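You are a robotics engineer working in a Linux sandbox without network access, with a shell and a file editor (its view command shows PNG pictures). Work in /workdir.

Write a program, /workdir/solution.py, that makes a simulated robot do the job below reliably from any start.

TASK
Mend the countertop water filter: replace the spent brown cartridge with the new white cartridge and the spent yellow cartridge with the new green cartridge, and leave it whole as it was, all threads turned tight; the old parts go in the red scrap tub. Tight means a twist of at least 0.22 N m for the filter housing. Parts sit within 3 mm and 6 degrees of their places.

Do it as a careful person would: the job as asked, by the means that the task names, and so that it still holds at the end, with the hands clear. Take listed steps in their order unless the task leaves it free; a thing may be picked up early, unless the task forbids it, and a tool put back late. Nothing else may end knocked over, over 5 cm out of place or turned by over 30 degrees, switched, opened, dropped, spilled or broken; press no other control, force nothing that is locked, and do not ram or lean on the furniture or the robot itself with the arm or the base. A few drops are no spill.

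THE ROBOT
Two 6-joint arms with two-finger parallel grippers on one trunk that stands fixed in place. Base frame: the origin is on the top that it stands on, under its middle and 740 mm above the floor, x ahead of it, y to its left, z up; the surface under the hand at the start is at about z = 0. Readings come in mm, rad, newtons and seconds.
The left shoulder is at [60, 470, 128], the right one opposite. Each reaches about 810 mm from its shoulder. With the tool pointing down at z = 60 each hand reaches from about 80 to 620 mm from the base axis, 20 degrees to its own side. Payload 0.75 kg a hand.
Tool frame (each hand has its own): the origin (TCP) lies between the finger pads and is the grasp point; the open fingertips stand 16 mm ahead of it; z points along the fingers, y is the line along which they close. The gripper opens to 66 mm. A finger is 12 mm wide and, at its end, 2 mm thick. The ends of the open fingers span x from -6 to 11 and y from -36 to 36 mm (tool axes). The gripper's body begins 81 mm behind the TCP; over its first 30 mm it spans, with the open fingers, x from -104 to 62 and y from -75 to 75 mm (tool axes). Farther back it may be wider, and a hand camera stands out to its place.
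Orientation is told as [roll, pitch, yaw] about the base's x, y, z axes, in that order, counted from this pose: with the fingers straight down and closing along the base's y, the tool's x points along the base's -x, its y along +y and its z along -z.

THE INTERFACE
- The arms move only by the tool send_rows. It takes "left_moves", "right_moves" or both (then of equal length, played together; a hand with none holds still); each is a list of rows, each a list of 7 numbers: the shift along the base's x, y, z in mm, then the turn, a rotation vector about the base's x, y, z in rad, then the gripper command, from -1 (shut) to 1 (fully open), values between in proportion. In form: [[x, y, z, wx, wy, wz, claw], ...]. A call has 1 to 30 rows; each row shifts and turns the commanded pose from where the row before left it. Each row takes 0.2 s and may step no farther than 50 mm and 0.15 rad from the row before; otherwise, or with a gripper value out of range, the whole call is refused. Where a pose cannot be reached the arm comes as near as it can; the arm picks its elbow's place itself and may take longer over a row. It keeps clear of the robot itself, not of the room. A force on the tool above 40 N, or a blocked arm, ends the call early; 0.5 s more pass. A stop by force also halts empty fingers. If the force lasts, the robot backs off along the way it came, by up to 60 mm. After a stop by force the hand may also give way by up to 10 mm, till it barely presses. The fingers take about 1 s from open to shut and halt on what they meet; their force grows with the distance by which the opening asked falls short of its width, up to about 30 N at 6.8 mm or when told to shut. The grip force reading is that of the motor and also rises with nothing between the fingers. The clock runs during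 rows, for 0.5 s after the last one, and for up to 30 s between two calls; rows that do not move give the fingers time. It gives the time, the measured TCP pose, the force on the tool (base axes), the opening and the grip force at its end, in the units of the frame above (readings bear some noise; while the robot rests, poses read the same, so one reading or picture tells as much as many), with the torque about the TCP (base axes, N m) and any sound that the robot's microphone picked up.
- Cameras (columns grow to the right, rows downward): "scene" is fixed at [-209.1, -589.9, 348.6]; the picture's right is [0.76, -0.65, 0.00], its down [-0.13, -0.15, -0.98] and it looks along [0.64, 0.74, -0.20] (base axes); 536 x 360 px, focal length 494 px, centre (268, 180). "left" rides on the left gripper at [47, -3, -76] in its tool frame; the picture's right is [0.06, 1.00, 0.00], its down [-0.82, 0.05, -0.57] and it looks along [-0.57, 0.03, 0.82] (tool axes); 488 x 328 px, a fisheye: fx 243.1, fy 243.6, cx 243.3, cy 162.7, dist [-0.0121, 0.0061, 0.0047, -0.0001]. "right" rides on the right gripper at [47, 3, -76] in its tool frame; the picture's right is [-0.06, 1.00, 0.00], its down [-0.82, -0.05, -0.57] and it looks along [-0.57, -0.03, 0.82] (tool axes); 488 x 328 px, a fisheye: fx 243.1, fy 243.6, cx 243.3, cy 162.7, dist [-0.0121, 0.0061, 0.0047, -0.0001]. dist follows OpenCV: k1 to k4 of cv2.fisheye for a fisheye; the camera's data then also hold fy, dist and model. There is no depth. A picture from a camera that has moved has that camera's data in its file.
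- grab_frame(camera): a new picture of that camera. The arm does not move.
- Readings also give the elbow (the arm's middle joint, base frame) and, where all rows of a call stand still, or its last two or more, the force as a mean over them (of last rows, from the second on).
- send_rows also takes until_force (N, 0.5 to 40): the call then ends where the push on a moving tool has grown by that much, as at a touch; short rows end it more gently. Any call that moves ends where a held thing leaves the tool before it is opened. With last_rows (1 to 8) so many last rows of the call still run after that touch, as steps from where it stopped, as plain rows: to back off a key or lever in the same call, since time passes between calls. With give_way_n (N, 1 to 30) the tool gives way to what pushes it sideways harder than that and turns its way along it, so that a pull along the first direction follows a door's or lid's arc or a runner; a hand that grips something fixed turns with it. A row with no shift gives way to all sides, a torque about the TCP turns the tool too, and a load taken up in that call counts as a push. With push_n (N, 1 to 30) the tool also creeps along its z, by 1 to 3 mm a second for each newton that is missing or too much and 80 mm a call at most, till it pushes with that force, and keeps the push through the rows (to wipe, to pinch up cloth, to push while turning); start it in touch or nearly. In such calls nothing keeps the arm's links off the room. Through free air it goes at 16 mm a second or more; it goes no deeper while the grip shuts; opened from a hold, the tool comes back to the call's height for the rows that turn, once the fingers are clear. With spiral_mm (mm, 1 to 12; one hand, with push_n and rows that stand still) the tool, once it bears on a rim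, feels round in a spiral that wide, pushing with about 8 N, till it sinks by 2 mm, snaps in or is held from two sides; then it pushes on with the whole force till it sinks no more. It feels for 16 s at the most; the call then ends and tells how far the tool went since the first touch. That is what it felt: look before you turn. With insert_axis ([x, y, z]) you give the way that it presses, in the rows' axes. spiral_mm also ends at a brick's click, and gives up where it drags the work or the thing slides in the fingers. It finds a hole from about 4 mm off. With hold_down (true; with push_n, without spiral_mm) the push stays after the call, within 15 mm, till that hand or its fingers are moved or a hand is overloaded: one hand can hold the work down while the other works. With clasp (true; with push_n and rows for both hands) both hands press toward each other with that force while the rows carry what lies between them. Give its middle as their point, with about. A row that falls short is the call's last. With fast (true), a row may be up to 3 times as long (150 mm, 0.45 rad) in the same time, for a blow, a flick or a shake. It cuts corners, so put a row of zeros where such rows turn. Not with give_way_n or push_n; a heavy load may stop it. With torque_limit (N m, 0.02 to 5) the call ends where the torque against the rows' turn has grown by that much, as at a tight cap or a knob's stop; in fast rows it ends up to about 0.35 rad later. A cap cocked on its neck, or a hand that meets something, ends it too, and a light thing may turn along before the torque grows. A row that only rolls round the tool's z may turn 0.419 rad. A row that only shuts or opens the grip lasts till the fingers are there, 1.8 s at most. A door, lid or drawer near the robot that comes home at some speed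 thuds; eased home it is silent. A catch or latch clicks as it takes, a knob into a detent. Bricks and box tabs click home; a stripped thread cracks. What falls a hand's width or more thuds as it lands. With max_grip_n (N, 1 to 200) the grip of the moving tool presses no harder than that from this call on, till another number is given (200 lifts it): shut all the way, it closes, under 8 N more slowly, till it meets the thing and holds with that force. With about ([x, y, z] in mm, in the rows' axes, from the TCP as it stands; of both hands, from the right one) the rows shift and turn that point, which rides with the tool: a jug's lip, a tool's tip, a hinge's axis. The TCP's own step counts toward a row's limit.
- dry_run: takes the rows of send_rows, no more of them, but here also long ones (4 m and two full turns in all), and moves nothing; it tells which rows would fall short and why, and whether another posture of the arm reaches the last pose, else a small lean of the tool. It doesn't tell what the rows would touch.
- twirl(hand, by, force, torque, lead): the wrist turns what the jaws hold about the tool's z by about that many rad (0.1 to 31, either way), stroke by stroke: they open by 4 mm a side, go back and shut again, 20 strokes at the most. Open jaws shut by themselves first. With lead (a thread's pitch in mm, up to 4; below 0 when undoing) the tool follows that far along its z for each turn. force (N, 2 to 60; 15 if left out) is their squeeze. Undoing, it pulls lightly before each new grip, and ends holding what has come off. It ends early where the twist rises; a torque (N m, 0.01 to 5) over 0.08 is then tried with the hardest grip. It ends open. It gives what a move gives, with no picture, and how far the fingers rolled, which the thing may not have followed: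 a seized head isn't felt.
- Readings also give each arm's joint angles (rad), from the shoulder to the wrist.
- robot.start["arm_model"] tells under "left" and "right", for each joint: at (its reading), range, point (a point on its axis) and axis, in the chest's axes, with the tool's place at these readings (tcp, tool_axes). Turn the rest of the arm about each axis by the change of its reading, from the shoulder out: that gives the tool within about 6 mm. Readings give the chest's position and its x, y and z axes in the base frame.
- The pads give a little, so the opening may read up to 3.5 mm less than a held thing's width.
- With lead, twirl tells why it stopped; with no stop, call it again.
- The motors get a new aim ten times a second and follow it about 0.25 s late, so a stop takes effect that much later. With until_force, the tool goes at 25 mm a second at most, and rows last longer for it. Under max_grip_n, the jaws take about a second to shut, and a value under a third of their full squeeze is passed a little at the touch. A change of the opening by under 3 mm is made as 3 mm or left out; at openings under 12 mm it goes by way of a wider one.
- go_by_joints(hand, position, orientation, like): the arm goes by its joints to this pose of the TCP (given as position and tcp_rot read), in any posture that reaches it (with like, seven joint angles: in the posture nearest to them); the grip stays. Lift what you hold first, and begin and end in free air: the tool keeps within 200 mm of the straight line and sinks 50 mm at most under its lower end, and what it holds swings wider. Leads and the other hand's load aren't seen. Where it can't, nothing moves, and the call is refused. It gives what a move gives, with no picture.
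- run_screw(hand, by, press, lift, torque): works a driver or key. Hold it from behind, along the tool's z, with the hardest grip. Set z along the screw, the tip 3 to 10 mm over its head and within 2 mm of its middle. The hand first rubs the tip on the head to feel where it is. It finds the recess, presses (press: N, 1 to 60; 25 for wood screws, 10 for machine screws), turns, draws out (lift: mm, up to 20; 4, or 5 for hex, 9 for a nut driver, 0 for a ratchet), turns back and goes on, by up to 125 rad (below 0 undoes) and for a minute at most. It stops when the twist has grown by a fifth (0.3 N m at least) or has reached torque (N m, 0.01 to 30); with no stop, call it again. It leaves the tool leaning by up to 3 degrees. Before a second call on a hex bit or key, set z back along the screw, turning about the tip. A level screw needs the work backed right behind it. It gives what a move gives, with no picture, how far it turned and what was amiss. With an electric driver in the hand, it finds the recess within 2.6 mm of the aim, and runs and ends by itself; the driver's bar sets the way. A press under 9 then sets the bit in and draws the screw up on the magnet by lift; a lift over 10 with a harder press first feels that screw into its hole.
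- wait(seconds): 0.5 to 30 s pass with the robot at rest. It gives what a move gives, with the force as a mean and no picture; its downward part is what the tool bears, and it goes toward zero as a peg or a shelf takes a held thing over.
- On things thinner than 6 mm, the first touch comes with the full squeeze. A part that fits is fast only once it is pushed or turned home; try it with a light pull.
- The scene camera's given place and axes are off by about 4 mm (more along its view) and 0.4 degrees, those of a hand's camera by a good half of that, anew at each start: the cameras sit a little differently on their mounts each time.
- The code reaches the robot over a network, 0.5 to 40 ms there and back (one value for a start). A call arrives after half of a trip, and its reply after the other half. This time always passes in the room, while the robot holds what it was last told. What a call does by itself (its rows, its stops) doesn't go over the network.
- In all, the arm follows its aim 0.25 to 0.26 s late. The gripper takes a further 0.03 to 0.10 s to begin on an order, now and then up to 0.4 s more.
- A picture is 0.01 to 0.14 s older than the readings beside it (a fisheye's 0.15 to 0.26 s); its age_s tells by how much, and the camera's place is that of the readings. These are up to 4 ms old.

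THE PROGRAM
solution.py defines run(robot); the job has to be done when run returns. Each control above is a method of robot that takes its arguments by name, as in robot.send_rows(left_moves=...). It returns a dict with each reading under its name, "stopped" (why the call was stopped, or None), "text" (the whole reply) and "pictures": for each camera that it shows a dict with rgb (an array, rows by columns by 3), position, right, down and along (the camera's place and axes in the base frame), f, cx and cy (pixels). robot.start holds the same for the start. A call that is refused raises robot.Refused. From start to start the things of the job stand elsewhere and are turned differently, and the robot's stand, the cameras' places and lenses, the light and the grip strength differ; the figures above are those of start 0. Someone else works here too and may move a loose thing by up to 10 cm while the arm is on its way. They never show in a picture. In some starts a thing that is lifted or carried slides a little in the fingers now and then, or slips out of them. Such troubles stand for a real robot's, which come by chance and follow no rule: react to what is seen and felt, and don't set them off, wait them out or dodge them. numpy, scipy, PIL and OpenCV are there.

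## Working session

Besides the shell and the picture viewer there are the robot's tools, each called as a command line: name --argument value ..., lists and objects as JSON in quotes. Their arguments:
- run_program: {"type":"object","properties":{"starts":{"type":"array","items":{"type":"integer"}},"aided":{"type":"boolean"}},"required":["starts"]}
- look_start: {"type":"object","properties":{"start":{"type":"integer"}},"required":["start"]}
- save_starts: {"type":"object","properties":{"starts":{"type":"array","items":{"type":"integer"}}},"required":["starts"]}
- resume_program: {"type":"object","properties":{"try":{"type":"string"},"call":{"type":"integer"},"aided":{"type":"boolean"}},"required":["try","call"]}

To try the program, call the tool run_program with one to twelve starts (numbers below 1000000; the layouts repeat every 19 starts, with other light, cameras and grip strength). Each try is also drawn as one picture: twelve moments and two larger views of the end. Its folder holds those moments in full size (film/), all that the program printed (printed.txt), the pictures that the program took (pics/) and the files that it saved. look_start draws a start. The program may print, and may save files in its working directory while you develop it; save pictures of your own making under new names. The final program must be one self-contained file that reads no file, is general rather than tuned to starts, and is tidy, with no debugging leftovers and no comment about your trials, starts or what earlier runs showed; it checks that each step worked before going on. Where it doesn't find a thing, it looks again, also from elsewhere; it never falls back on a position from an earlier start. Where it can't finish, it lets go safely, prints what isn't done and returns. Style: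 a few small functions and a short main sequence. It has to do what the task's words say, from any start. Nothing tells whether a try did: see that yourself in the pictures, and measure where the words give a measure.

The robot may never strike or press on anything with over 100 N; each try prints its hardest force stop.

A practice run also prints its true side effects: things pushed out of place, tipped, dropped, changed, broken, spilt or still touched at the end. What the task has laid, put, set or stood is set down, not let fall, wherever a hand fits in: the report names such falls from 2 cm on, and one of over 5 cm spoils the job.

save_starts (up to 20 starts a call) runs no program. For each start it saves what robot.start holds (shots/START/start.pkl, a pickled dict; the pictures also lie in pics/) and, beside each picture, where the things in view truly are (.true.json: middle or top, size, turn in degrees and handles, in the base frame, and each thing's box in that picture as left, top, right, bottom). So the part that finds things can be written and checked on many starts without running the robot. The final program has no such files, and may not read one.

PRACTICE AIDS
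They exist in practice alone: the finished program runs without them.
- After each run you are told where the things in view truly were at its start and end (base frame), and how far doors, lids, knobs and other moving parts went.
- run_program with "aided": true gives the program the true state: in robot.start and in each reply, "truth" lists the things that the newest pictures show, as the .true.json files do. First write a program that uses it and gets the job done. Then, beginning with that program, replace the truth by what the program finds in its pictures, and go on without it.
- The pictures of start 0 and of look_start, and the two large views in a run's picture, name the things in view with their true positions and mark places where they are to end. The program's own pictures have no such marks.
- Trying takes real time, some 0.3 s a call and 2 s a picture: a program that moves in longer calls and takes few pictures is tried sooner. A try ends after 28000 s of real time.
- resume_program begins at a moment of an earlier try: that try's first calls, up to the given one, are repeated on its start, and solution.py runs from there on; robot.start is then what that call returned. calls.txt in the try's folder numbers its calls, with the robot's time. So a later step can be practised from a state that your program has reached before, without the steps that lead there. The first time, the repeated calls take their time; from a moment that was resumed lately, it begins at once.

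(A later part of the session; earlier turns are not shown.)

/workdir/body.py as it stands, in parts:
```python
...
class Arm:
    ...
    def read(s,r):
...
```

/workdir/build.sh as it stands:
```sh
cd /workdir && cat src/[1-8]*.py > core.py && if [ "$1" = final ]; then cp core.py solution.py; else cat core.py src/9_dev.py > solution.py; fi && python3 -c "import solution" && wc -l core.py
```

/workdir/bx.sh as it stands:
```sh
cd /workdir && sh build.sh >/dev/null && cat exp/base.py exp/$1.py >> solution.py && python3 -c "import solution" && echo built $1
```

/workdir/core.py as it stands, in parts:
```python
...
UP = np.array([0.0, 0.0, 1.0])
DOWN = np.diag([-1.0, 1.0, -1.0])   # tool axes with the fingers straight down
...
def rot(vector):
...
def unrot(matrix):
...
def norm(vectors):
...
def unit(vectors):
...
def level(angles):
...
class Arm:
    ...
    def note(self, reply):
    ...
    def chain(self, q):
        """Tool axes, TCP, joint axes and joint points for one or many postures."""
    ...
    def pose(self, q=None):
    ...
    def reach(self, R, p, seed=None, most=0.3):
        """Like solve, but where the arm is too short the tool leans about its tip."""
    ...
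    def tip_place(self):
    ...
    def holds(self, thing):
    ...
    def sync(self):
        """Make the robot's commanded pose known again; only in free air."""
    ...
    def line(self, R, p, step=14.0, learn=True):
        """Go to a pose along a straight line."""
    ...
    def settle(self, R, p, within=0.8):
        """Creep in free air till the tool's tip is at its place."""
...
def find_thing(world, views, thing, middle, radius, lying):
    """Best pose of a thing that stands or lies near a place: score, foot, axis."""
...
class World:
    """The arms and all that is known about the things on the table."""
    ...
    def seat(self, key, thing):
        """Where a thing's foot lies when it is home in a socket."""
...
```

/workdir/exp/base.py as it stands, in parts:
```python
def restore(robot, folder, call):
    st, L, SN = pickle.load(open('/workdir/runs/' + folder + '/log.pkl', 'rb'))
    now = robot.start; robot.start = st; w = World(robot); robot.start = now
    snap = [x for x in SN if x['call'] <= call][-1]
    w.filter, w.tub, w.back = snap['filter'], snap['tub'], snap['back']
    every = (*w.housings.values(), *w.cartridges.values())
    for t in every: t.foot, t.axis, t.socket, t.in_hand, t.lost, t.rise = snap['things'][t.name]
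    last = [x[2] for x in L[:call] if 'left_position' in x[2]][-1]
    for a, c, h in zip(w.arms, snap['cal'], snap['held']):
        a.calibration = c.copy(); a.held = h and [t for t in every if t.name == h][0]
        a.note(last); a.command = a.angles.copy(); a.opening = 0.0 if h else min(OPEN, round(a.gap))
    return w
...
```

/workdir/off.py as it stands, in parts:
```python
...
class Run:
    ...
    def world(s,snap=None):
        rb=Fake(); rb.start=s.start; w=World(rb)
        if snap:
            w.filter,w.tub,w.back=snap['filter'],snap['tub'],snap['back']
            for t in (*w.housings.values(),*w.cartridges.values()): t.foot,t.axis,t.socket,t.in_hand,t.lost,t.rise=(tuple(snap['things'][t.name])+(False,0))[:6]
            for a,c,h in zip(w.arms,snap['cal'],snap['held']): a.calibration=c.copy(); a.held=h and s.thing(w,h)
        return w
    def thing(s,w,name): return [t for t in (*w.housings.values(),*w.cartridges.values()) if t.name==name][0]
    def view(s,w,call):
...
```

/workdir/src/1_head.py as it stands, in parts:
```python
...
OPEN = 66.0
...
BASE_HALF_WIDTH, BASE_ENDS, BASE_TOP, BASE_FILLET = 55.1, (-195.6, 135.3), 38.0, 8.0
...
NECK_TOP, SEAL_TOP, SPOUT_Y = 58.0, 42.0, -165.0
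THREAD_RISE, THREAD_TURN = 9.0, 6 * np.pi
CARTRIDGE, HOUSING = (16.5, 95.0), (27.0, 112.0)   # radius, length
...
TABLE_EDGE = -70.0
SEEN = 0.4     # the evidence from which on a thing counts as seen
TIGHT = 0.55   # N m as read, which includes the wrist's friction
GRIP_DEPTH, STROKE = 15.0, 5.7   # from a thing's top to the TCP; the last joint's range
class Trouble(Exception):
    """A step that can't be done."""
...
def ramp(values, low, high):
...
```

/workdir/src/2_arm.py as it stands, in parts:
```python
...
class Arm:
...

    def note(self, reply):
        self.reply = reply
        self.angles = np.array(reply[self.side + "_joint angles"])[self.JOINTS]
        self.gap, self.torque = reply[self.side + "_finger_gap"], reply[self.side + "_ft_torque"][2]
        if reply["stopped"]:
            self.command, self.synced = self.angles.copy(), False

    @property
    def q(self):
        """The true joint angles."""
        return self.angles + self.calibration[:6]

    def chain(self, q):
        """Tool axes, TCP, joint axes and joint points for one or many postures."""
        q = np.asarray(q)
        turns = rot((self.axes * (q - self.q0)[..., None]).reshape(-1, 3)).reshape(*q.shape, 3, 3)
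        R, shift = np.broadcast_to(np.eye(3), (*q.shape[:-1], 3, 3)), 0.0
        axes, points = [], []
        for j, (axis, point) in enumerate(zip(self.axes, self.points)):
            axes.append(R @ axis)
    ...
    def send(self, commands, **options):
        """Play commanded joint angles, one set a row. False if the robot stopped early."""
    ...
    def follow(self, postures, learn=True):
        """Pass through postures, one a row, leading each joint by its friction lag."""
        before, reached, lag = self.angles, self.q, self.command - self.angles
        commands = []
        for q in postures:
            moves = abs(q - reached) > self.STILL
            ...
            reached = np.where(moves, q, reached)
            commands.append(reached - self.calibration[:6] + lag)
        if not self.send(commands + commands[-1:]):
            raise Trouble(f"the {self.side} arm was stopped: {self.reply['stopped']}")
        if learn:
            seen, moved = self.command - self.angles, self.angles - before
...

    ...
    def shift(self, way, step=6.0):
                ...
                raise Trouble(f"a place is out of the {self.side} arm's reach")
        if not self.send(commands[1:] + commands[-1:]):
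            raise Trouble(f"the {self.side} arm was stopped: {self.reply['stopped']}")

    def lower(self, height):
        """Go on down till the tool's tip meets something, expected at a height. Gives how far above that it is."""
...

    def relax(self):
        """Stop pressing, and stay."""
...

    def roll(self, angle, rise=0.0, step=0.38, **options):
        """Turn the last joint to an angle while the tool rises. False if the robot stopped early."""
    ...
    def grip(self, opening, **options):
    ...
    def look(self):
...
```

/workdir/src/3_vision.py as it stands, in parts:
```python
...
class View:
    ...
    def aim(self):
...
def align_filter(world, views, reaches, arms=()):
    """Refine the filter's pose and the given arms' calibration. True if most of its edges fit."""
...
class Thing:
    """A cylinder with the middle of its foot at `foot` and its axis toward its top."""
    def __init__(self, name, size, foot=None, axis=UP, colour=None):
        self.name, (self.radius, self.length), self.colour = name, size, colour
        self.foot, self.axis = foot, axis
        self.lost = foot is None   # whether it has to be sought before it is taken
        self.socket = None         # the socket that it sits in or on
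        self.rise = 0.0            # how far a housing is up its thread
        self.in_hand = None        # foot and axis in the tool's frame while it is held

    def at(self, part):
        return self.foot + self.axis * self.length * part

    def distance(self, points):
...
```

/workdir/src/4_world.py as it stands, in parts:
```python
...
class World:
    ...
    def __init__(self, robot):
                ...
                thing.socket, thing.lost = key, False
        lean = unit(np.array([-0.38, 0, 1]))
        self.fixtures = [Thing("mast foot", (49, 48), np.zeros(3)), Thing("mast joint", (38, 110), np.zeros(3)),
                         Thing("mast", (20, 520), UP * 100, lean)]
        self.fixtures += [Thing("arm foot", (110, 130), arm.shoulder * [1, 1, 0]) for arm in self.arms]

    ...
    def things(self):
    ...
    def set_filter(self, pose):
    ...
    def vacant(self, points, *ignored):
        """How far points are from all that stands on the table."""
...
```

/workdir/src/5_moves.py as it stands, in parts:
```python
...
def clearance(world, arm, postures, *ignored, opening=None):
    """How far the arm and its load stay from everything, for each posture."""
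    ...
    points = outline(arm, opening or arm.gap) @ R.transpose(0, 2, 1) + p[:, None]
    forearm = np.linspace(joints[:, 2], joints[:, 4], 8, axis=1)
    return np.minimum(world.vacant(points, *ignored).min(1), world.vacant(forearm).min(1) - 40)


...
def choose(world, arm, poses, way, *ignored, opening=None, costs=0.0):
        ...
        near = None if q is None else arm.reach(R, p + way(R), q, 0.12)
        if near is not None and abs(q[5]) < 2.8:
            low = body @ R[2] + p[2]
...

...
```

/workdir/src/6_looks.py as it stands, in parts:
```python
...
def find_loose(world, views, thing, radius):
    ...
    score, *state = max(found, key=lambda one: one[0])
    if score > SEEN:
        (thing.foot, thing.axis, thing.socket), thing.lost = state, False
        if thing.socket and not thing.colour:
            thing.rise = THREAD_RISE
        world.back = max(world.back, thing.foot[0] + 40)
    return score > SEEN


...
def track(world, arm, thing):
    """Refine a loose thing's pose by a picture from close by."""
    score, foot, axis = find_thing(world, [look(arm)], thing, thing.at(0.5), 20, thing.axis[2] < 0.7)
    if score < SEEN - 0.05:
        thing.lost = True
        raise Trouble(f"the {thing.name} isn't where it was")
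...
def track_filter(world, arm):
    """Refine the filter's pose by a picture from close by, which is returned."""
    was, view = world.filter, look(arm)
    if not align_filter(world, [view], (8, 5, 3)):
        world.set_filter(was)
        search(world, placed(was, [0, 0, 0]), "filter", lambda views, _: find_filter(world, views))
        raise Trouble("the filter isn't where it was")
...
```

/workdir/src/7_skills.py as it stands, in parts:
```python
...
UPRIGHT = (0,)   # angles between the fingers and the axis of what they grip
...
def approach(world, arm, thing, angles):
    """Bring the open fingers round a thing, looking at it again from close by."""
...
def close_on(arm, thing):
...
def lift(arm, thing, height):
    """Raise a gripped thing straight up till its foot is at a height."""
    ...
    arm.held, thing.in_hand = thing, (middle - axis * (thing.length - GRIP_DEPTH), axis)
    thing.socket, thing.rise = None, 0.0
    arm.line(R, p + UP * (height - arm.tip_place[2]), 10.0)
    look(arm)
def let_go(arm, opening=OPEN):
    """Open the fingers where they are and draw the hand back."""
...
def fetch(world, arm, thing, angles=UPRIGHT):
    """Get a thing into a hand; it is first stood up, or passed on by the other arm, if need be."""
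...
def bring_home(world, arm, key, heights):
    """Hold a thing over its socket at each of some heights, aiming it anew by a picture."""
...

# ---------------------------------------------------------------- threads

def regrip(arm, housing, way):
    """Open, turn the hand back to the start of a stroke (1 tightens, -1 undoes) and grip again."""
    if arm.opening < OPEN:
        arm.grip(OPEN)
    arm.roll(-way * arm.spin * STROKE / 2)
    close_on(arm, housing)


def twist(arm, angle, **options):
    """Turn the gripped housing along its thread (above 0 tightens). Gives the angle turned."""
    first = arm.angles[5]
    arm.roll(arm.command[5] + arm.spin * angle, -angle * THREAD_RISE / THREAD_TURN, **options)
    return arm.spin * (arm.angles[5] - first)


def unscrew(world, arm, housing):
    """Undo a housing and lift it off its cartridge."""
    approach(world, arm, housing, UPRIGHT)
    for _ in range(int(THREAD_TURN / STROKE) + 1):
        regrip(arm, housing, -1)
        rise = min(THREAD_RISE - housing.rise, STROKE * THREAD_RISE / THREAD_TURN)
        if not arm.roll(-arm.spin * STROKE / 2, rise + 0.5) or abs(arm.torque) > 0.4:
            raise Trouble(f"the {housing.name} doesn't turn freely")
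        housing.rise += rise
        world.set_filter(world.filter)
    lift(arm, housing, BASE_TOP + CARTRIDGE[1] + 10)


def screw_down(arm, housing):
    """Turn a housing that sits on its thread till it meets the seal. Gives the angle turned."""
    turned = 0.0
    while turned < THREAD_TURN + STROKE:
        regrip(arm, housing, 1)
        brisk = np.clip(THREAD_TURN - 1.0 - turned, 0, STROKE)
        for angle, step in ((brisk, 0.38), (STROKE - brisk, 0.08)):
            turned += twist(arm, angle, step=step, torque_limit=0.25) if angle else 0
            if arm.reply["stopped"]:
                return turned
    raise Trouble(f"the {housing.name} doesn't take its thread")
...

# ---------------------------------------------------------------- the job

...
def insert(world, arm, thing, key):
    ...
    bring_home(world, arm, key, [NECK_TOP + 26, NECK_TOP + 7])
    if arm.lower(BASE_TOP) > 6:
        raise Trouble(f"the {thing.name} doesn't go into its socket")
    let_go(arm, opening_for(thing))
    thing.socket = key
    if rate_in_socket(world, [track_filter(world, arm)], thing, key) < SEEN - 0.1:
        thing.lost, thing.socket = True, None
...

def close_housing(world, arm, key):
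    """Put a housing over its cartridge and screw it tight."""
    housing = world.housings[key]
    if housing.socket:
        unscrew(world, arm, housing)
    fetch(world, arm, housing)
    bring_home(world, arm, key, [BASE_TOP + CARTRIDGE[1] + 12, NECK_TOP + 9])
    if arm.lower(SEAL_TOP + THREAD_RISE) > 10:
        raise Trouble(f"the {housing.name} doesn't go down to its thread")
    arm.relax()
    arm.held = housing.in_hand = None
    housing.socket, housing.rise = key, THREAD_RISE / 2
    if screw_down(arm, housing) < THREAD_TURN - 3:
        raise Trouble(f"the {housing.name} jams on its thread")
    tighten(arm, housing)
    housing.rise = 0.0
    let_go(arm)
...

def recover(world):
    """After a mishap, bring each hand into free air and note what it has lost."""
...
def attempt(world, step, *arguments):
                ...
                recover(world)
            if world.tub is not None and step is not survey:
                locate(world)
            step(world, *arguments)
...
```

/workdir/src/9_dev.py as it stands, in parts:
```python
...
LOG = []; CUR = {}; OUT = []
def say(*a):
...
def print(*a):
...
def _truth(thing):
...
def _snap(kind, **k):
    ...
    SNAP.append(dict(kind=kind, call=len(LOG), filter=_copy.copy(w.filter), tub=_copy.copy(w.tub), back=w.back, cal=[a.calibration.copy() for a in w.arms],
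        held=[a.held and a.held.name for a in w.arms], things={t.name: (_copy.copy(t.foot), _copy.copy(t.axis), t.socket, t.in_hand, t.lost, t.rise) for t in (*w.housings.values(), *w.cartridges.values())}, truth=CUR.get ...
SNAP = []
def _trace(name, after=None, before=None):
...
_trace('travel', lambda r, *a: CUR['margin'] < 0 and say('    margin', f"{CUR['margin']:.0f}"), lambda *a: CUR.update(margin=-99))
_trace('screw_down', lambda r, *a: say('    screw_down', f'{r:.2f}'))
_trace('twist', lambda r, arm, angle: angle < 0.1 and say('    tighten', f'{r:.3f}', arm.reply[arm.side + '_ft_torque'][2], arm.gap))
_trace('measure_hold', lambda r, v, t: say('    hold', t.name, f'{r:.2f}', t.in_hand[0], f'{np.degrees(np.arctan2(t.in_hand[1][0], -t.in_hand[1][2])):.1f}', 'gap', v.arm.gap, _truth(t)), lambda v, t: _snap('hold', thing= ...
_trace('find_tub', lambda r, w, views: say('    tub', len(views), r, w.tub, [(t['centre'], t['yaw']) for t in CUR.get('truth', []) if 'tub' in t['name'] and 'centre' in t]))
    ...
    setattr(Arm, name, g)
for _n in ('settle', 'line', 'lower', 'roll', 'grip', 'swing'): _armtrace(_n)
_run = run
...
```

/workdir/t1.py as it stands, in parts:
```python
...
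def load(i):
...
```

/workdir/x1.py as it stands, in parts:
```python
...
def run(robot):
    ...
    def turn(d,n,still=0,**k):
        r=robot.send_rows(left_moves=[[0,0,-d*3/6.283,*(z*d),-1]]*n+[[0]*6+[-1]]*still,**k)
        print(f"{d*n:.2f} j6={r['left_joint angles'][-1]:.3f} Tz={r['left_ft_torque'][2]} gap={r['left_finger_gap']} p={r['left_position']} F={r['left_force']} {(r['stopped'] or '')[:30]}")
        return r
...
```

```bash
cd /workdir && cat > t9.py <<'E'
from off import *
import core,collections
res=collections.defaultdict(lambda:[[],[]]); rng=np.random.default_rng(0)
for name in sys.argv[1:]:
    r=Run(name)
    for sn in [x for x in r.SNAP if x['kind']=='track'][:9]:
        w=r.world(sn); views=[r.view(w,c) for c in sn['views']]; t=r.thing(w,sn['thing']); key=(t.colour or 'housing',bool(sn['lying']))
        res[key][0].append(find_thing(w,views,t,sn['middle'],20,sn['lying'])[0])
        for a in rng.uniform(0,6.28,3):
            res[key][1].append(find_thing(w,views,t,sn['middle']+level(a)*rng.uniform(45,90),20,sn['lying'])[0])
for k,(a,b) in res.items(): print(k,'true',np.sort(np.round(np.array(a)*100).astype(int))[:5],'false',np.sort(np.round(np.array(b)*100).astype(int))[::-1][:8],len(b))
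E
time python3 t9.py 014_start2 014_start3 014_start4 014_start5 014_start6 013_start16 013_start0
```

```text
('housing', False) true [50 55 59 63 64] false [63 50 41 41 37 37 37 36] 69
('brown', True) true [66 68 69 70 72] false [37 35 34 33 32 31 30 30] 21
('white', False) true [55 69 74 75 75] false [23 21 18 13 11 11 10  9] 27
('yellow', False) true [74 79 81 82] false [19  7  6  6  5  5  5  4] 12
('yellow', True) true [65 79 82 84 84] false [49 46 39 37 36 31 26 16] 15
('green', False) true [78 80 80 81 82] false [21 21 12  8  7  6  5  5] 21
real	0m22.859s
user	0m22.300s
sys	0m0.246s
```

```bash
cd /workdir && grep -n "screw_down\|Mishap" runs/014_start3/trace.txt | cut -c1-110; ls runs/014_start3; cat runs/014_start3/printed.txt | head
```

```text
199:[229 t=377] PRINT Mishap: the housing of the brown cartridge doesn't take its thread
264:[293 t=504]     screw_down 19.10
452:[479 t=816]     screw_down 18.99
469:[487 t=822] PRINT Mishap: the housing of the yellow cartridge doesn't get tight
532:[549 t=947]     screw_down 19.30
calls.txt
film
film.png
log.pkl
pics
printed.txt
solution.py
trace.txt
Mishap: the housing of the brown cartridge doesn't take its thread
Mishap: the housing of the yellow cartridge doesn't get tight
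The filter is mended.
calls 559 time 960.5 cpu 31
```

```bash
cd /workdir && python3 hs.py 014_start3 right -150 476 490; echo; python3 hs.py 014_start3 right -150 546 557; echo;  python3 hs.py 014_start3 left 50 290 300
```

```text
476 16 302.8 -154.2 139.6 g 66.0 j6 -2.83 Fz -0.6 Tz -0.1 | 300.0 -155.0 99.0 0 80.0
477 2 302.6 -154.5 139.5 g 53.0 j6 -2.84 Fz 1.3 Tz -0.17 | 300.0 -155.0 99.0 0 80.0
478 3 303.0 -155.4 139.3 g 53.0 j6 -2.03 Fz 0.8 Tz 0.14 | 300.0 -155.0 99.0 0 35.0
479 30 301.3 -154.6 138.6 g 53.2 j6 -0.89 Fz -0.2 Tz -0.23 | 300.0 -155.0 98.0 0 -26.0
480 1 301.3 -154.7 138.6 g 52.5 j6 -0.86 Fz 0.5 Tz 0.15 | 300.0 -155.0 98.0 0 -20.0
481 1 301.3 -154.7 138.6 g 52.5 j6 -0.83 Fz 0.0 Tz 0.14 | 300.0 -155.0 98.0 0 -22.0
482 1 301.3 -154.7 138.6 g 52.5 j6 -0.79 Fz -0.3 Tz 0.28 | 300.0 -155.0 98.0 0 -24.0
483 1 301.4 -154.7 138.5 g 52.5 j6 -0.75 Fz 0.5 Tz 0.34 | 300.0 -155.0 98.0 0 -26.0
484 1 301.3 -154.7 138.5 g 53.5 j6 -0.71 Fz 0.9 Tz 0.16 | 300.0 -155.0 98.0 0 -17.0
485 1 301.3 -154.7 138.5 g 53.5 j6 -0.67 Fz 0.4 Tz 0.15 | 300.0 -155.0 98.0 0 -20.0
486 1 301.4 -154.7 138.5 g 53.5 j6 -0.63 Fz 2.3 Tz 0.14 | 300.0 -155.0 98.0 0 -22.0
487 1 301.4 -154.7 138.5 g 53.5 j6 -0.59 Fz 2.0 Tz 0.21 | 300.0 -155.0 98.0 0 -24.0
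488 2 301.4 -154.8 138.5 g 53.2 j6 -0.59 Fz -9.9 Tz -0.16 | 300.0 -155.0 98.0 0 -22.0
489 2 302.6 -155.7 142.3 g 66.0 j6 -0.59 Fz -4.2 Tz -0.17 | 300.0 -155.0 98.0 0 -22.0
490 7 303.1 -157.3 210.3 g 66.0 j6 -0.60 Fz -6.1 Tz -0.07 | 300.0 -155.0 98.0 0 -22.0

546 16 302.9 -153.0 140.8 g 65.8 j6 -2.84 Fz -0.1 Tz -0.07 | 301.0 -155.0 99.0 0 89.0
547 2 304.0 -154.1 140.5 g 52.2 j6 -2.85 Fz 4.7 Tz 0.03 | 301.0 -155.0 99.0 0 89.0
548 3 304.2 -155.5 140.2 g 52.2 j6 -2.06 Fz 3.3 Tz 0.12 | 301.0 -155.0 99.0 0 44.0
549 30 302.7 -155.6 139.6 g 52.2 j6 -0.59 Fz -0.6 Tz -0.76 | 301.0 -155.0 98.0 0 -36.0
550 1 302.7 -155.6 139.6 g 52.2 j6 -0.59 Fz 0.0 Tz 0.55 | 301.0 -155.0 98.0 0 -36.0
551 1 302.7 -155.9 139.7 g 52.2 j6 -0.57 Fz -0.2 Tz 0.94 | 301.0 -155.0 98.0 0 -37.0
552 2 302.7 -156.0 139.7 g 52.2 j6 -0.58 Fz -13.2 Tz -0.64 | 301.0 -155.0 98.0 0 -37.0
553 2 303.6 -154.6 142.9 g 66.0 j6 -0.60 Fz -4.0 Tz -0.13 | 301.0 -155.0 98.0 0 -37.0
554 7 306.5 -153.1 212.1 g 66.0 j6 -0.60 Fz -5.9 Tz 0.0 | 301.0 -155.0 98.0 0 -37.0
557 0 305.9 -152.4 212.4 g 66.0 j6 -0.60 Fz 2.9 Tz 0.12 | 301.0 -155.0 98.0 0 -37.0

290 16 302.8 18.5 149.8 g 66.0 j6 2.84 Fz 2.6 Tz -0.12 | 300.0 15.0 99.0 0 79.0
291 2 302.1 18.3 149.7 g 53.0 j6 2.85 Fz 0.3 Tz -0.1 | 300.0 15.0 99.0 0 79.0
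292 3 302.4 18.2 149.4 g 53.0 j6 2.05 Fz 0.0 Tz 0.15 | 300.0 15.0 99.0 0 33.0
293 30 302.9 17.5 149.3 g 52.5 j6 0.79 Fz -0.2 Tz -0.69 | 300.0 15.0 98.0 0 -30.0
294 1 302.9 17.5 149.3 g 52.2 j6 0.79 Fz -0.7 Tz 0.53 | 300.0 15.0 98.0 0 -30.0
295 1 302.8 17.5 149.3 g 52.5 j6 0.76 Fz 0.9 Tz 1.02 | 300.0 15.0 98.0 0 -31.0
296 2 302.9 17.5 149.3 g 52.2 j6 0.76 Fz -4.7 Tz -0.68 | 300.0 15.0 98.0 0 -31.0
297 2 304.8 16.1 155.1 g 66.0 j6 0.79 Fz -3.9 Tz -0.12 | 300.0 15.0 98.0 0 -31.0
298 7 303.1 19.7 223.3 g 66.0 j6 0.79 Fz -7.8 Tz -0.03 | 300.0 15.0 98.0 0 -31.0
```

```bash
cd /workdir && cat > exp/e2.py <<'E'
def _run(robot):
    w = World(robot); rng = np.random.default_rng(1); res = []
    for n in range(260):
        arm = w.arms[n % 2]; s = 1 - 2 * (n % 2)
        p = np.array([rng.uniform(-40, 260), s * rng.uniform(-220, 200), rng.uniform(40, 330)])
        lean = rng.choice([0, 0, 0.3, 0.65]); a = rng.uniform(-1.5, 1.5)
        R = rot(UP * a) @ rot(np.array([0, 1, 0]) * lean * rng.choice([-1, 1])) @ DOWN
        q = arm.reach(R, p)
        if q is None: continue
        Rs, ps = arm.pose(np.linspace(arm.q, q, 7))
        rows = np.c_[np.diff(ps, axis=0), unrot(Rs[1:] @ Rs[:-1].transpose(0, 2, 1)), np.ones(6)]
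        r = robot.robot.dry_run(**{arm.side + '_moves': rows.tolist()})
        res.append((n % 2, q, r['text']))
    pickle.dump(res, open('dry.pkl', 'wb'))
E
sh bx.sh e2
```

```text
built e2
```

run_program --starts '[2,3]' --aided true

```text
start 2: the program ran to its end; ended at 1 s after 188 calls; force stops 0; side effects: none; picture: runs/016_start2/film.png
truly, at the start (base frame, mm): red seal middle [200.0, 15.0, 40.0], turned -90.0 degrees; white cartridge middle [126.0, 221.0, 48.0], turned -26.0 degrees; red seal middle [200.0, -70.0, 40.0], turned -90.0 degrees; black cartridge middle [200.0, -70.0, 86.0], turned -90.0 degrees; red seal middle [200.0, -155.0, 40.0], turned -90.0 degrees; green cartridge middle [53.0, 140.0, 48.0], turned 65.0 degrees; filter housing middle [200.0, 15.0, 98.0], turned -90.0 degrees; filter housing middle [200.0, -70.0, 98.0], turned -90.0 degrees; filter housing middle [200.0, -155.0, 98.0], turned -90.0 degrees; filter spout middle [200.0, -265.0, 125.0], turned -90.0 degrees; spent brown cartridge middle [200.0, 15.0, 86.0], turned -90.0 degrees; spent yellow cartridge middle [200.0, -155.0, 86.0], turned -90.0 degrees; red scrap tub top [267.0, 238.0, 4.0], turned -96.0 degrees; leaflet middle [510.0, 76.0, 133.0], turned -88.0 degrees; seal board middle [340.0, -240.0, 13.0], turned -90.0 degrees; red scrap tub middle [267.0, 238.0, 20.0], turned -96.0 degrees
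truly, at the end (base frame, mm): red seal middle [200.0, 15.0, 40.0], turned -90.0 degrees; white cartridge middle [126.0, 221.0, 48.0], turned -26.0 degrees; red seal middle [200.0, -70.0, 40.0], turned -90.0 degrees; black cartridge middle [200.0, -70.0, 86.0], turned -90.0 degrees; red seal middle [200.0, -155.0, 40.0], turned -90.0 degrees; green cartridge middle [53.0, 140.0, 48.0], turned 65.0 degrees; filter housing middle [200.0, 15.0, 98.0], turned -90.0 degrees; filter housing middle [200.0, -70.0, 98.0], turned -90.0 degrees; filter housing middle [200.0, -155.0, 98.0], turned -90.0 degrees; filter spout middle [200.0, -265.0, 125.0], turned -90.0 degrees; spent brown cartridge middle [200.0, 15.0, 86.0], turned -90.0 degrees; spent yellow cartridge middle [200.0, -155.0, 86.0], turned -90.0 degrees; red scrap tub top [267.0, 238.0, 4.0], turned -96.0 degrees; leaflet middle [510.0, 76.0, 133.0], turned -88.0 degrees; seal board middle [340.0, -240.0, 13.0], turned -90.0 degrees; red scrap tub middle [267.0, 238.0, 20.0], turned -96.0 degrees
calls 0 time None cpu 1

start 3: the program ran to its end; ended at 2 s after 188 calls; force stops 0; side effects: none; picture: runs/016_start3/film.png
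truly, at the start (base frame, mm): red seal middle [300.0, 15.0, 40.0], turned -90.0 degrees; white cartridge middle [130.0, 148.0, 48.0], turned -105.0 degrees; red seal middle [300.0, -70.0, 40.0], turned -90.0 degrees; black cartridge middle [300.0, -70.0, 86.0], turned -90.0 degrees; red seal middle [300.0, -155.0, 40.0], turned -90.0 degrees; green cartridge middle [128.0, 22.0, 48.0], turned 106.0 degrees; filter housing middle [300.0, 15.0, 98.0], turned -90.0 degrees; filter housing middle [300.0, -70.0, 98.0], turned -90.0 degrees; filter housing middle [300.0, -155.0, 98.0], turned -90.0 degrees; filter spout middle [300.0, -265.0, 125.0], turned -90.0 degrees; spent brown cartridge middle [300.0, 15.0, 86.0], turned -90.0 degrees; spent yellow cartridge middle [300.0, -155.0, 86.0], turned -90.0 degrees; red scrap tub top [359.0, 218.0, 4.0], turned -93.0 degrees; filter base middle [300.0, -91.0, 30.0], turned -90.0 degrees; red scrap tub middle [359.0, 218.0, 20.0], turned -93.0 degrees; seal board middle [440.0, -240.0, 13.0], turned -90.0 degrees
truly, at the end (base frame, mm): red seal middle [300.0, 15.0, 40.0], turned -90.0 degrees; white cartridge middle [130.0, 148.0, 48.0], turned -105.0 degrees; red seal middle [300.0, -70.0, 40.0], turned -90.0 degrees; black cartridge middle [300.0, -70.0, 86.0], turned -90.0 degrees; red seal middle [300.0, -155.0, 40.0], turned -90.0 degrees; green cartridge middle [128.0, 22.0, 48.0], turned 106.0 degrees; filter housing middle [300.0, 15.0, 98.0], turned -90.0 degrees; filter housing middle [300.0, -70.0, 98.0], turned -90.0 degrees; filter housing middle [300.0, -155.0, 98.0], turned -90.0 degrees; filter spout middle [300.0, -265.0, 125.0], turned -90.0 degrees; spent brown cartridge middle [300.0, 15.0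, 86.0], turned -90.0 degrees; spent yellow cartridge middle [300.0, -155.0, 86.0], turned -90.0 degrees; red scrap tub top [359.0, 218.0, 4.0], turned -93.0 degrees; filter base middle [300.0, -91.0, 30.0], turned -90.0 degrees; red scrap tub middle [359.0, 218.0, 20.0], turned -93.0 degrees; seal board middle [440.0, -240.0, 13.0], turned -90.0 degrees
calls 0 time None cpu 1
```

```bash
cd /workdir && cat > t10.py <<'E'
from off import *
import re,collections
for run in ('016_start2','016_start3'):
    r=Run(run); w=r.world(); res=pickle.load(open(r.dir+'/dry.pkl','rb'))
    print(collections.Counter(re.sub(r'[\d.-]+','#',t)[:110] for _,_,t in res).most_common(3))
    rows=[]
    for i,q,t in res:
        a=w.arms[i]; R,p,_,J=a.chain(q); bad='body' in t
        pts=np.vstack([np.linspace(J[1],J[2],12),np.linspace(J[2],J[4],20),np.linspace(J[4],p,12)])
        rows.append((bad,pts,p,J))
    B=np.array([x[0] for x in rows]); P=np.array([x[1] for x in rows]); print(run,len(B),B.sum())
    best=[]
    for x0 in range(-150,101,25):
      for x1 in range(-300,101,25):
        for top in (200,300,400,500,600,800):
            a,b=np.array([x0,0,0.]),np.array([x1,0,top]); u=unit(b-a); s=np.clip((P-a)@u,0,norm(b-a)); d=norm(P-a-s[...,None]*u).min(1)
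            for th in np.unique(d[B].round()+1): best.append((int(((d<th)!=B).sum()),x0,x1,top,th,d[B].max().round(),d[~B].min().round()))
    print(sorted(best)[:4])
    for b,_,p,J in rows:
        if b and len(sys.argv)>1: print(p,J[2],J[4])
E
python3 t10.py | cut -c1-600
```

```text
[('every row is in reach', 165), ("left hand would fall short: row # (row #: the arm would meet the robot's body; short by # mm and # rad; no cle", 10), ("right hand would fall short: row # (row #: the arm would meet the robot's body; short by # mm and # rad; no cl", 5)]
016_start2 188 17
[(0, 0, -275, 800, np.float64(81.0), np.float64(80.0), np.float64(81.0)), (0, 0, -200, 600, np.float64(80.0), np.float64(80.0), np.float64(80.0)), (0, 0, -100, 300, np.float64(80.0), np.float64(80.0), np.float64(80.0)), (1, -25, -300, 800, np.float64(98.0), np.float64(97.0), np.float64(94.0))]
[('every row is in reach', 171), ("left hand would fall short: row # (row #: the arm would meet the robot's body; short by # mm and # rad; no cle", 10), ("right hand would fall short: row # (row #: the arm would meet the robot's body; short by # mm and # rad; no cl", 5)]
016_start3 188 17
[(0, 0, -275, 800, np.float64(81.0), np.float64(80.0), np.float64(81.0)), (0, 0, -200, 600, np.float64(80.0), np.float64(80.0), np.float64(80.0)), (0, 0, -100, 300, np.float64(80.0), np.float64(80.0), np.float64(80.0)), (1, -25, -300, 800, np.float64(98.0), np.float64(97.0), np.float64(94.0))]
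```

```bash
cd /workdir && cat > t11.py <<'E'
from off import *
r=Run('014_start2'); w=r.world(); a=w.arms[0]
def d(P,a,b): u=unit(b-a); s=np.clip((P-a)@u,0,norm(b-a)); return norm(P-a-s[...,None]*u)
def rep(a,q):
    R,p,_,J=a.chain(q); A,B=np.zeros(3),np.array([-275,0,800.])
    return [d(np.linspace(x,y,20),A,B).min().round() for x,y in ((J[1],J[2]),(J[2],J[4]),(J[4],p))], p, J[2],J[4]
for c in (270,271):
    a.note(r.LOG[c-1][2]); print(rep(a,a.angles), r.LOG[c-1][2]['right_position'], r.LOG[c-1][2]['right_elbow'], r.LOG[c-1][2]['left_elbow'], r.LOG[c-1][2]['left_joint angles'])
print([l for l in r.LOG[269][2]['text'].split('\n') if 'reach' in l])
r=Run('016_start2'); w=r.world()
for i,q,t in pickle.load(open(r.dir+'/dry.pkl','rb')):
    x=rep(w.arms[i],q)
    if 'body' in t or min(x[0])<95: print('body' in t,*x[0],x[1])
E
python3 t11.py | cut -c1-330 | sed 's/np.float64//g'
```

```text
([(233.0), (97.0), (129.0)], array([ 147.1, -146.3,  195.8]), array([ 26.6, 203.5, 274.5]), array([-10.6, -92.5, 305.9])) [249.0, -415.5, 293.8] [-29.9, -488.2, 420.0] [25.8, 204.1, 273.9] [1.696, 0.876, 0.0, 0.59, -0.965, 1.461, 1.405]
([(233.0), (97.0), (129.0)], array([ 147.3, -146.6,  195.6]), array([ 26.6, 203.2, 274. ]), array([-10.7, -92.8, 305.4])) [249.0, -415.5, 293.8] [-29.9, -488.2, 420.0] [26.0, 203.2, 274.2] [1.696, 0.878, 0.0, 0.588, -0.967, 1.461, 1.405]
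["left hand out of reach, approached as far as the arm can: row 11 (row 11: the arm would meet the robot's body; short by 4.0 mm and 0.0 rad)"]
False 408.0 243.0 91.0 [62.5 -8.3 96.9]
True 269.0 120.0 80.0 [ -1.4  62.  162.1]
True 311.0 83.0 23.0 [-16.9 -14.8 101.7]
True 451.0 193.0 72.0 [ 17.5   5.5 170.8]
True 233.0 156.0 71.0 [ -4.6 -68.7  67.1]
True 278.0 115.0 73.0 [ -0.3 -57.6 138.4]
True 353.0 60.0 60.0 [ 43.1  11.1 201.6]
True 323.0 49.0 45.0 [13.3 43.3 97.1]
True 298.0 88.0 70.0 [  1.2  13.5 206.4]
True 273.0 94.0 63.0 [ -1.4  -0.5 197.4]
True 291.0 146.0 80.0 [ 8.8 74.  64. ]
True 312.0 28.0 28.0 [ 25.7  31.8 193.7]
True 276.0 175.0 37.0 [-6.8 32.9 71.8]
True 300.0 101.0 40.0 [-37.1 -21.3 210.8]
False 323.0 171.0 92.0 [ 23.6  30.  197.8]
True 329.0 96.0 44.0 [-36.7  48.5 107.2]
True 368.0 166.0 64.0 [-24.2 -41.3 222.3]
False 310.0 115.0 94.0 [ 28.9  18.5 197.8]
False 266.0 122.0 83.0 [ -0.5  63.9 165. ]
True 246.0 51.0 78.0 [  56.6 -124.3   97.9]
False 353.0 200.0 83.0 [  5.3 -12.5 238. ]
True 278.0 125.0 80.0 [ 40.6 -59.1  47.6]
False 257.0 108.0 81.0 [ -9.5  71.8 143.3]
```

```bash
cd /workdir && python3 - <<'E'
def sub(p, *pairs):
    s=open(p).read()
    for a,b in pairs:
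        assert s.count(a)==1, (p,a[:60],s.count(a))
        s=s.replace(a,b)
    open(p,'w').write(s)
sub('src/1_head.py',
("SEEN = 0.4     # the evidence from which on a thing counts as seen\n","SEEN, FAINT = 0.4, 0.3   # the evidence from which on a thing counts as seen; white stands out least\n"),
("TIGHT = 0.55   # N m as read","TIGHT = 0.55   # N m as read"))
sub('src/2_arm.py',
("""        if reply["stopped"]:
            self.command, self.synced = self.angles.copy(), False

""","""        self.stopped = reply["stopped"] or ("out of reach" if "out of reach" in reply["text"] else None)
        if self.stopped:
            self.command, self.synced = self.angles.copy(), False

"""),
("""            if reply["stopped"]:
                return False
        return True
""","""            if self.stopped:
                return False
        return True

    def play(self, commands):
        if not self.send(commands + commands[-1:]):
            raise Trouble(f"the {self.side} arm was stopped: {self.stopped}")
"""),
("""        if not self.send(commands + commands[-1:]):
            raise Trouble(f"the {self.side} arm was stopped: {self.reply['stopped']}")
        if learn:""","""        self.play(commands)
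        if learn:"""),
("""        if not self.send(commands[1:] + commands[-1:]):
            raise Trouble(f"the {self.side} arm was stopped: {self.reply['stopped']}")
""","""        self.play(commands[1:])
"""),
("""    def relax(self):""",'''    def feel_round(self):
        """Seek the opening under what is held, in a spiral."""
        self.send([self.command] * 2, push_n=8, spiral_mm=6)
        self.command, self.synced = self.angles.copy(), False

    def relax(self):'''))
sub('src/3_vision.py',
("""        self.rise = 0.0            # how far a housing is up its thread
""","""        self.turn = THREAD_TURN    # how far a housing is screwed in
"""),
("""        self.foot, self.axis = foot, axis
        self.lost""","""        self.foot, self.axis = foot, axis
        self.seen = FAINT if colour == "white" else SEEN
        self.lost"""),
("""    def at(self, part):""","""    @property
    def rise(self):
        return THREAD_RISE * ramp(self.turn, THREAD_TURN, 0)

    def at(self, part):"""))
sub('src/4_world.py',
("""        lean = unit(np.array([-0.38, 0, 1]))
        self.fixtures = [Thing("mast foot", (49, 48), np.zeros(3)), Thing("mast joint", (38, 110), np.zeros(3)),
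                         Thing("mast", (20, 520), UP * 100, lean)]
""","""        self.mast = Thing("mast", (20, 520), UP * 100, unit(np.array([-0.38, 0, 1])))
        self.fixtures = [self.mast, Thing("mast foot", (49, 48), np.zeros(3)), Thing("mast joint", (38, 110), np.zeros(3))]
"""))
sub('src/5_moves.py',
("""    return np.minimum(world.vacant(points, *ignored).min(1), world.vacant(forearm).min(1) - 40)
""","""    rooms = world.vacant(points, *ignored), world.vacant(forearm) - 40, world.mast.distance(forearm) - 65
    return np.hstack(rooms).min(1)
"""),
("np.linspace(joints[:, 2], joints[:, 4], 8, axis=1)","np.linspace(joints[:, 2], joints[:, 4], 12, axis=1)"),
("abs(q[5]) < 2.8","abs(q[5]) < 2.65"))
sub('src/6_looks.py',
("""    if score > SEEN:
        (thing.foot, thing.axis, thing.socket), thing.lost = state, False
        if thing.socket and not thing.colour:
            thing.rise = THREAD_RISE
        world.back = max(world.back, thing.foot[0] + 40)
    return score > SEEN
""","""    if score > thing.seen:
        (thing.foot, thing.axis, thing.socket), thing.lost = state, False
        world.back = max(world.back, thing.foot[0] + 40)
    elif score > 0.2 and radius > 400:   # worth a closer look
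        thing.foot, thing.axis = state[:2]
    return not thing.lost
"""),
("""    score, foot, axis = find_thing(world, [look(arm)], thing, thing.at(0.5), 20, thing.axis[2] < 0.7)
    if score < SEEN - 0.05:
""","""    views, lying = [look(arm)], thing.axis[2] < 0.7
    score, foot, axis = find_thing(world, views, thing, thing.at(0.5), 20, lying)
    if score < thing.seen or score < 0.6 and find_thing(world, views, thing, foot, 120, lying)[0] > score + 0.12:
"""),
("""    if not align_filter(world, [view], (8, 5, 3)):
        world.set_filter(was)
""","""    if not align_filter(world, [view], (8, 5, 3)):
        world.set_filter(was)
"""))
s=open('src/7_skills.py').read()
a=s.index('# ---------------------------------------------------------------- threads'); b=s.index('# ---------------------------------------------------------------- the job')
s=s[:a]+'''# ---------------------------------------------------------------- threads

def regrip(arm, housing, way):
    """Open, turn the hand back to the start of a stroke (1 tightens, -1 undoes) and grip again."""
    if arm.opening < OPEN:
        arm.grip(OPEN)
    arm.roll(-way * arm.spin * STROKE / 2)
    close_on(arm, housing)


def twist(arm, housing, angle, **options):
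    """Turn the gripped housing along its thread (above 0 tightens). False if it was stopped."""
    first, rise = arm.angles[5], -angle * THREAD_RISE / THREAD_TURN
    went = arm.roll(arm.command[5] + arm.spin * angle, rise, **options)
    housing.turn += arm.spin * (arm.angles[5] - first)
    return went


def on_thread(arm):
    """Whether the held housing has caught its thread: then it resists being turned back."""
    arm.relax()
    return not arm.roll(arm.command[5] - arm.spin * 0.3, step=0.05, torque_limit=0.15)


def unscrew(world, arm, housing):
    """Undo a housing and lift it off its cartridge."""
    approach(world, arm, housing, UPRIGHT)
    if housing.turn < 1:   # a thread that has only just caught lets go after a turn in
        regrip(arm, housing, 1)
        twist(arm, housing, 1.5, step=0.1, torque_limit=0.25)
    while housing.turn > 0:
        regrip(arm, housing, -1)
        stroke = STROKE if abs(housing.turn - STROKE) > 1.2 else STROKE / 2   # never let go near the thread's end
        options = {} if housing.turn > THREAD_TURN - 1 else {"torque_limit": 0.4}
        went = twist(arm, housing, -stroke, **options)
        world.set_filter(world.filter)
        if not went or abs(arm.torque) > 0.4:
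            raise Trouble(f"the {housing.name} doesn't turn freely")
    lift(arm, housing, BASE_TOP + CARTRIDGE[1] + 10)


def put_on(world, arm, housing, key):
    """Lower a housing over its cartridge till it catches its thread."""
    fetch(world, arm, housing)
    bring_home(world, arm, key, [BASE_TOP + CARTRIDGE[1] + 12, NECK_TOP + 9])
    if arm.lower(SEAL_TOP + THREAD_RISE) > 15:
        raise Trouble(f"the {housing.name} doesn't go down to its thread")
    if not on_thread(arm):
        arm.feel_round()
        if not on_thread(arm):
            raise Trouble(f"the {housing.name} doesn't find its thread")
    arm.relax()
    arm.held = housing.in_hand = None
    housing.socket = key


def screw_down(arm, housing):
    """Turn a housing that sits on its thread till something stops it."""
    while housing.turn < THREAD_TURN + STROKE:
        regrip(arm, housing, 1)
        brisk = np.clip(THREAD_TURN - 1.0 - housing.turn, 0, STROKE)
        for angle, step in ((brisk, 0.38), (STROKE - brisk, 0.08)):
            if angle and not twist(arm, housing, angle, step=step, torque_limit=0.25):
                return
    raise Trouble(f"the {housing.name} doesn't take its thread")


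def tighten(arm, housing):
    """Turn a housing against its seal in small steps, with a new grip if the fingers slip."""
    for _ in range(3):
        for _ in range(10):
            twist(arm, housing, 0.04)
            if arm.torque > TIGHT:
                return
        regrip(arm, housing, 1)
    raise Trouble(f"the {housing.name} doesn't get tight")


'''+s[b:]
a=s.index('def close_housing'); b=s.index('def recover')
s=s[:a]+'''def close_housing(world, arm, key):
    """Put a housing over its cartridge and screw it tight."""
    housing = world.housings[key]
    if housing.socket:
        unscrew(world, arm, housing)
    put_on(world, arm, housing, key)
    screw_down(arm, housing)
    if housing.turn < THREAD_TURN - 3:
        raise Trouble(f"the {housing.name} jams on its thread")
    tighten(arm, housing)
    housing.turn = THREAD_TURN
    let_go(arm)
    track_filter(world, arm)


'''+s[b:]
open('src/7_skills.py','w').write(s)
sub('src/7_skills.py',
("    thing.socket, thing.rise = None, 0.0\n","    thing.socket, thing.turn = None, THREAD_TURN if thing.colour else 0.0\n"),
("""    if arm.lower(BASE_TOP) > 6:
        raise Trouble(f"the {thing.name} doesn't go into its socket")
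""","""    if arm.lower(BASE_TOP) > 6:
        arm.feel_round()
        if arm.lower(BASE_TOP) > 6:
            raise Trouble(f"the {thing.name} doesn't go into its socket")
"""),
("thing, key) < SEEN - 0.1:","thing, key) < FAINT:"),
("""            if world.tub is not None and step is not survey:
""","""            if step not in (survey, clear_hands):
"""))
sub('src/9_dev.py',
("t.lost, t.rise) for","t.lost, t.turn) for"),
("say('    screw_down', f'{r:.2f}'))","say('    screw_down', f'{a[1].turn:.2f}'))"),
("lambda r, arm, angle: angle < 0.1 and say('    tighten', f'{r:.3f}', ","lambda r, arm, h, angle: 0 < angle < 0.1 and say('    tighten', f'{h.turn:.3f}', "),
("_trace('measure_hold'","_trace('on_thread', lambda r, arm: say('    on_thread', r, arm.tip_place, arm.torque, _truth(arm.held)))\n_trace('measure_hold'"),
("('settle', 'line', 'lower',","('settle', 'line', 'lower', 'feel_round',"))
sub('exp/base.py',("t.lost, t.rise = snap['things'][t.name]","t.lost, t.turn = snap['things'][t.name]\n    if folder < '016':\n        for t in every: t.turn = THREAD_TURN if t.colour or t.socket else 0.0"))
sub('off.py',("t.lost,t.rise=(tuple(snap['things'][t.name])+(False,0))[:6]","t.lost,t.turn=snap['things'][t.name]\n            if s.dir<'runs/016':\n                for t in (*w.housings.values(),*w.cartridges.values()): t.turn=THREAD_TURN"))
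E
sh build.sh && cat > t12.py <<'E'
from off import *
r=Run('014_start2'); w=r.world(r.SNAP[-1]); w.filter=np.array([2000.,0,0]); w.tub=np.array([2000.,0,0]); w.back=3000
for t in w.things(): t.lost=True
a=w.arms[0]; print('start2', clearance(w,a,[np.array(r.LOG[269][2]['left_joint angles'])[a.JOINTS]],opening=53))
res=pickle.load(open('runs/016_start2/dry.pkl','rb'))
c=np.array([clearance(w,w.arms[i],[q],opening=53)[0] for i,q,t in res]); B=np.array(['body' in t for _,_,t in res])
print(np.sort(c[B]), np.sort(c[~B])[:25])
E
python3 t12.py
```

```text
1399 core.py
start2 [-14.3]
[-79.9 -58.4 -40.3 -32.2 -27.2 -21.5 -18.5 -18.3 -16.4 -13.8 -13.4 -12.7 -12.2 -12.  -10.3  -8.5  -0.8] [-13.8 -12.5 -10.9  -5.6  -5.2  -3.6  -2.9   1.7   1.9   3.9   4.    5.1   5.6   6.    6.4   9.    9.8  10.   10.5  11.2  11.9  13.1  13.3  13.6  14.1]
```

```bash
cd /workdir && cat > exp/e3.py <<'E'
def _run(robot):
    w = restore(robot, '014_start6', 200); arm = w.arms[0]; H = arm.held
    arm.sync(); R = arm.pose()[0]
    def over(z, d=(0, 0)): return aim(arm, R, w.seat('brown', H) * [1, 1, 0] + [d[0], d[1], z], UP)
    def pull():
        R0, p0 = arm.pose(); arm.line(R0, p0 + UP * 12, 4.0, learn=False); note('  pull %.1f' % (arm.pose()[1][2] - p0[2]), arm); return R0, p0
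    for d in [(0, 0), (3, -3), (-4, 0), (0, 4), (0, 0), (4, 3)]:
        arm.sync(); arm.line(*over(68)); track_filter(w, arm); arm.settle(*over(arm.tip_place[2], d), 0.5); arm.line(*over(54, d), 5.0, learn=False)
        arm.lower(51); note(f'--- {d}', arm)
        ok = on_thread(arm); note(f'  on {ok}', arm)
        if not ok:
            t0 = CUR['t']; arm.feel_round(); note('  felt %.0f s' % (CUR['t'] - t0), arm); ok = on_thread(arm); note(f'  on {ok}', arm)
        if ok:
            arm.relax(); twist(arm, H, 1.5, step=0.1, torque_limit=0.25); note('  in', arm)
            R0, p0 = pull(); arm.line(R0, p0, learn=False); arm.relax()
            twist(arm, H, -2.3, torque_limit=0.4); note('  out', arm)
        pull()
        if not arm.holds(H): break
E
sh bx.sh e3
```

```text
built e3
```

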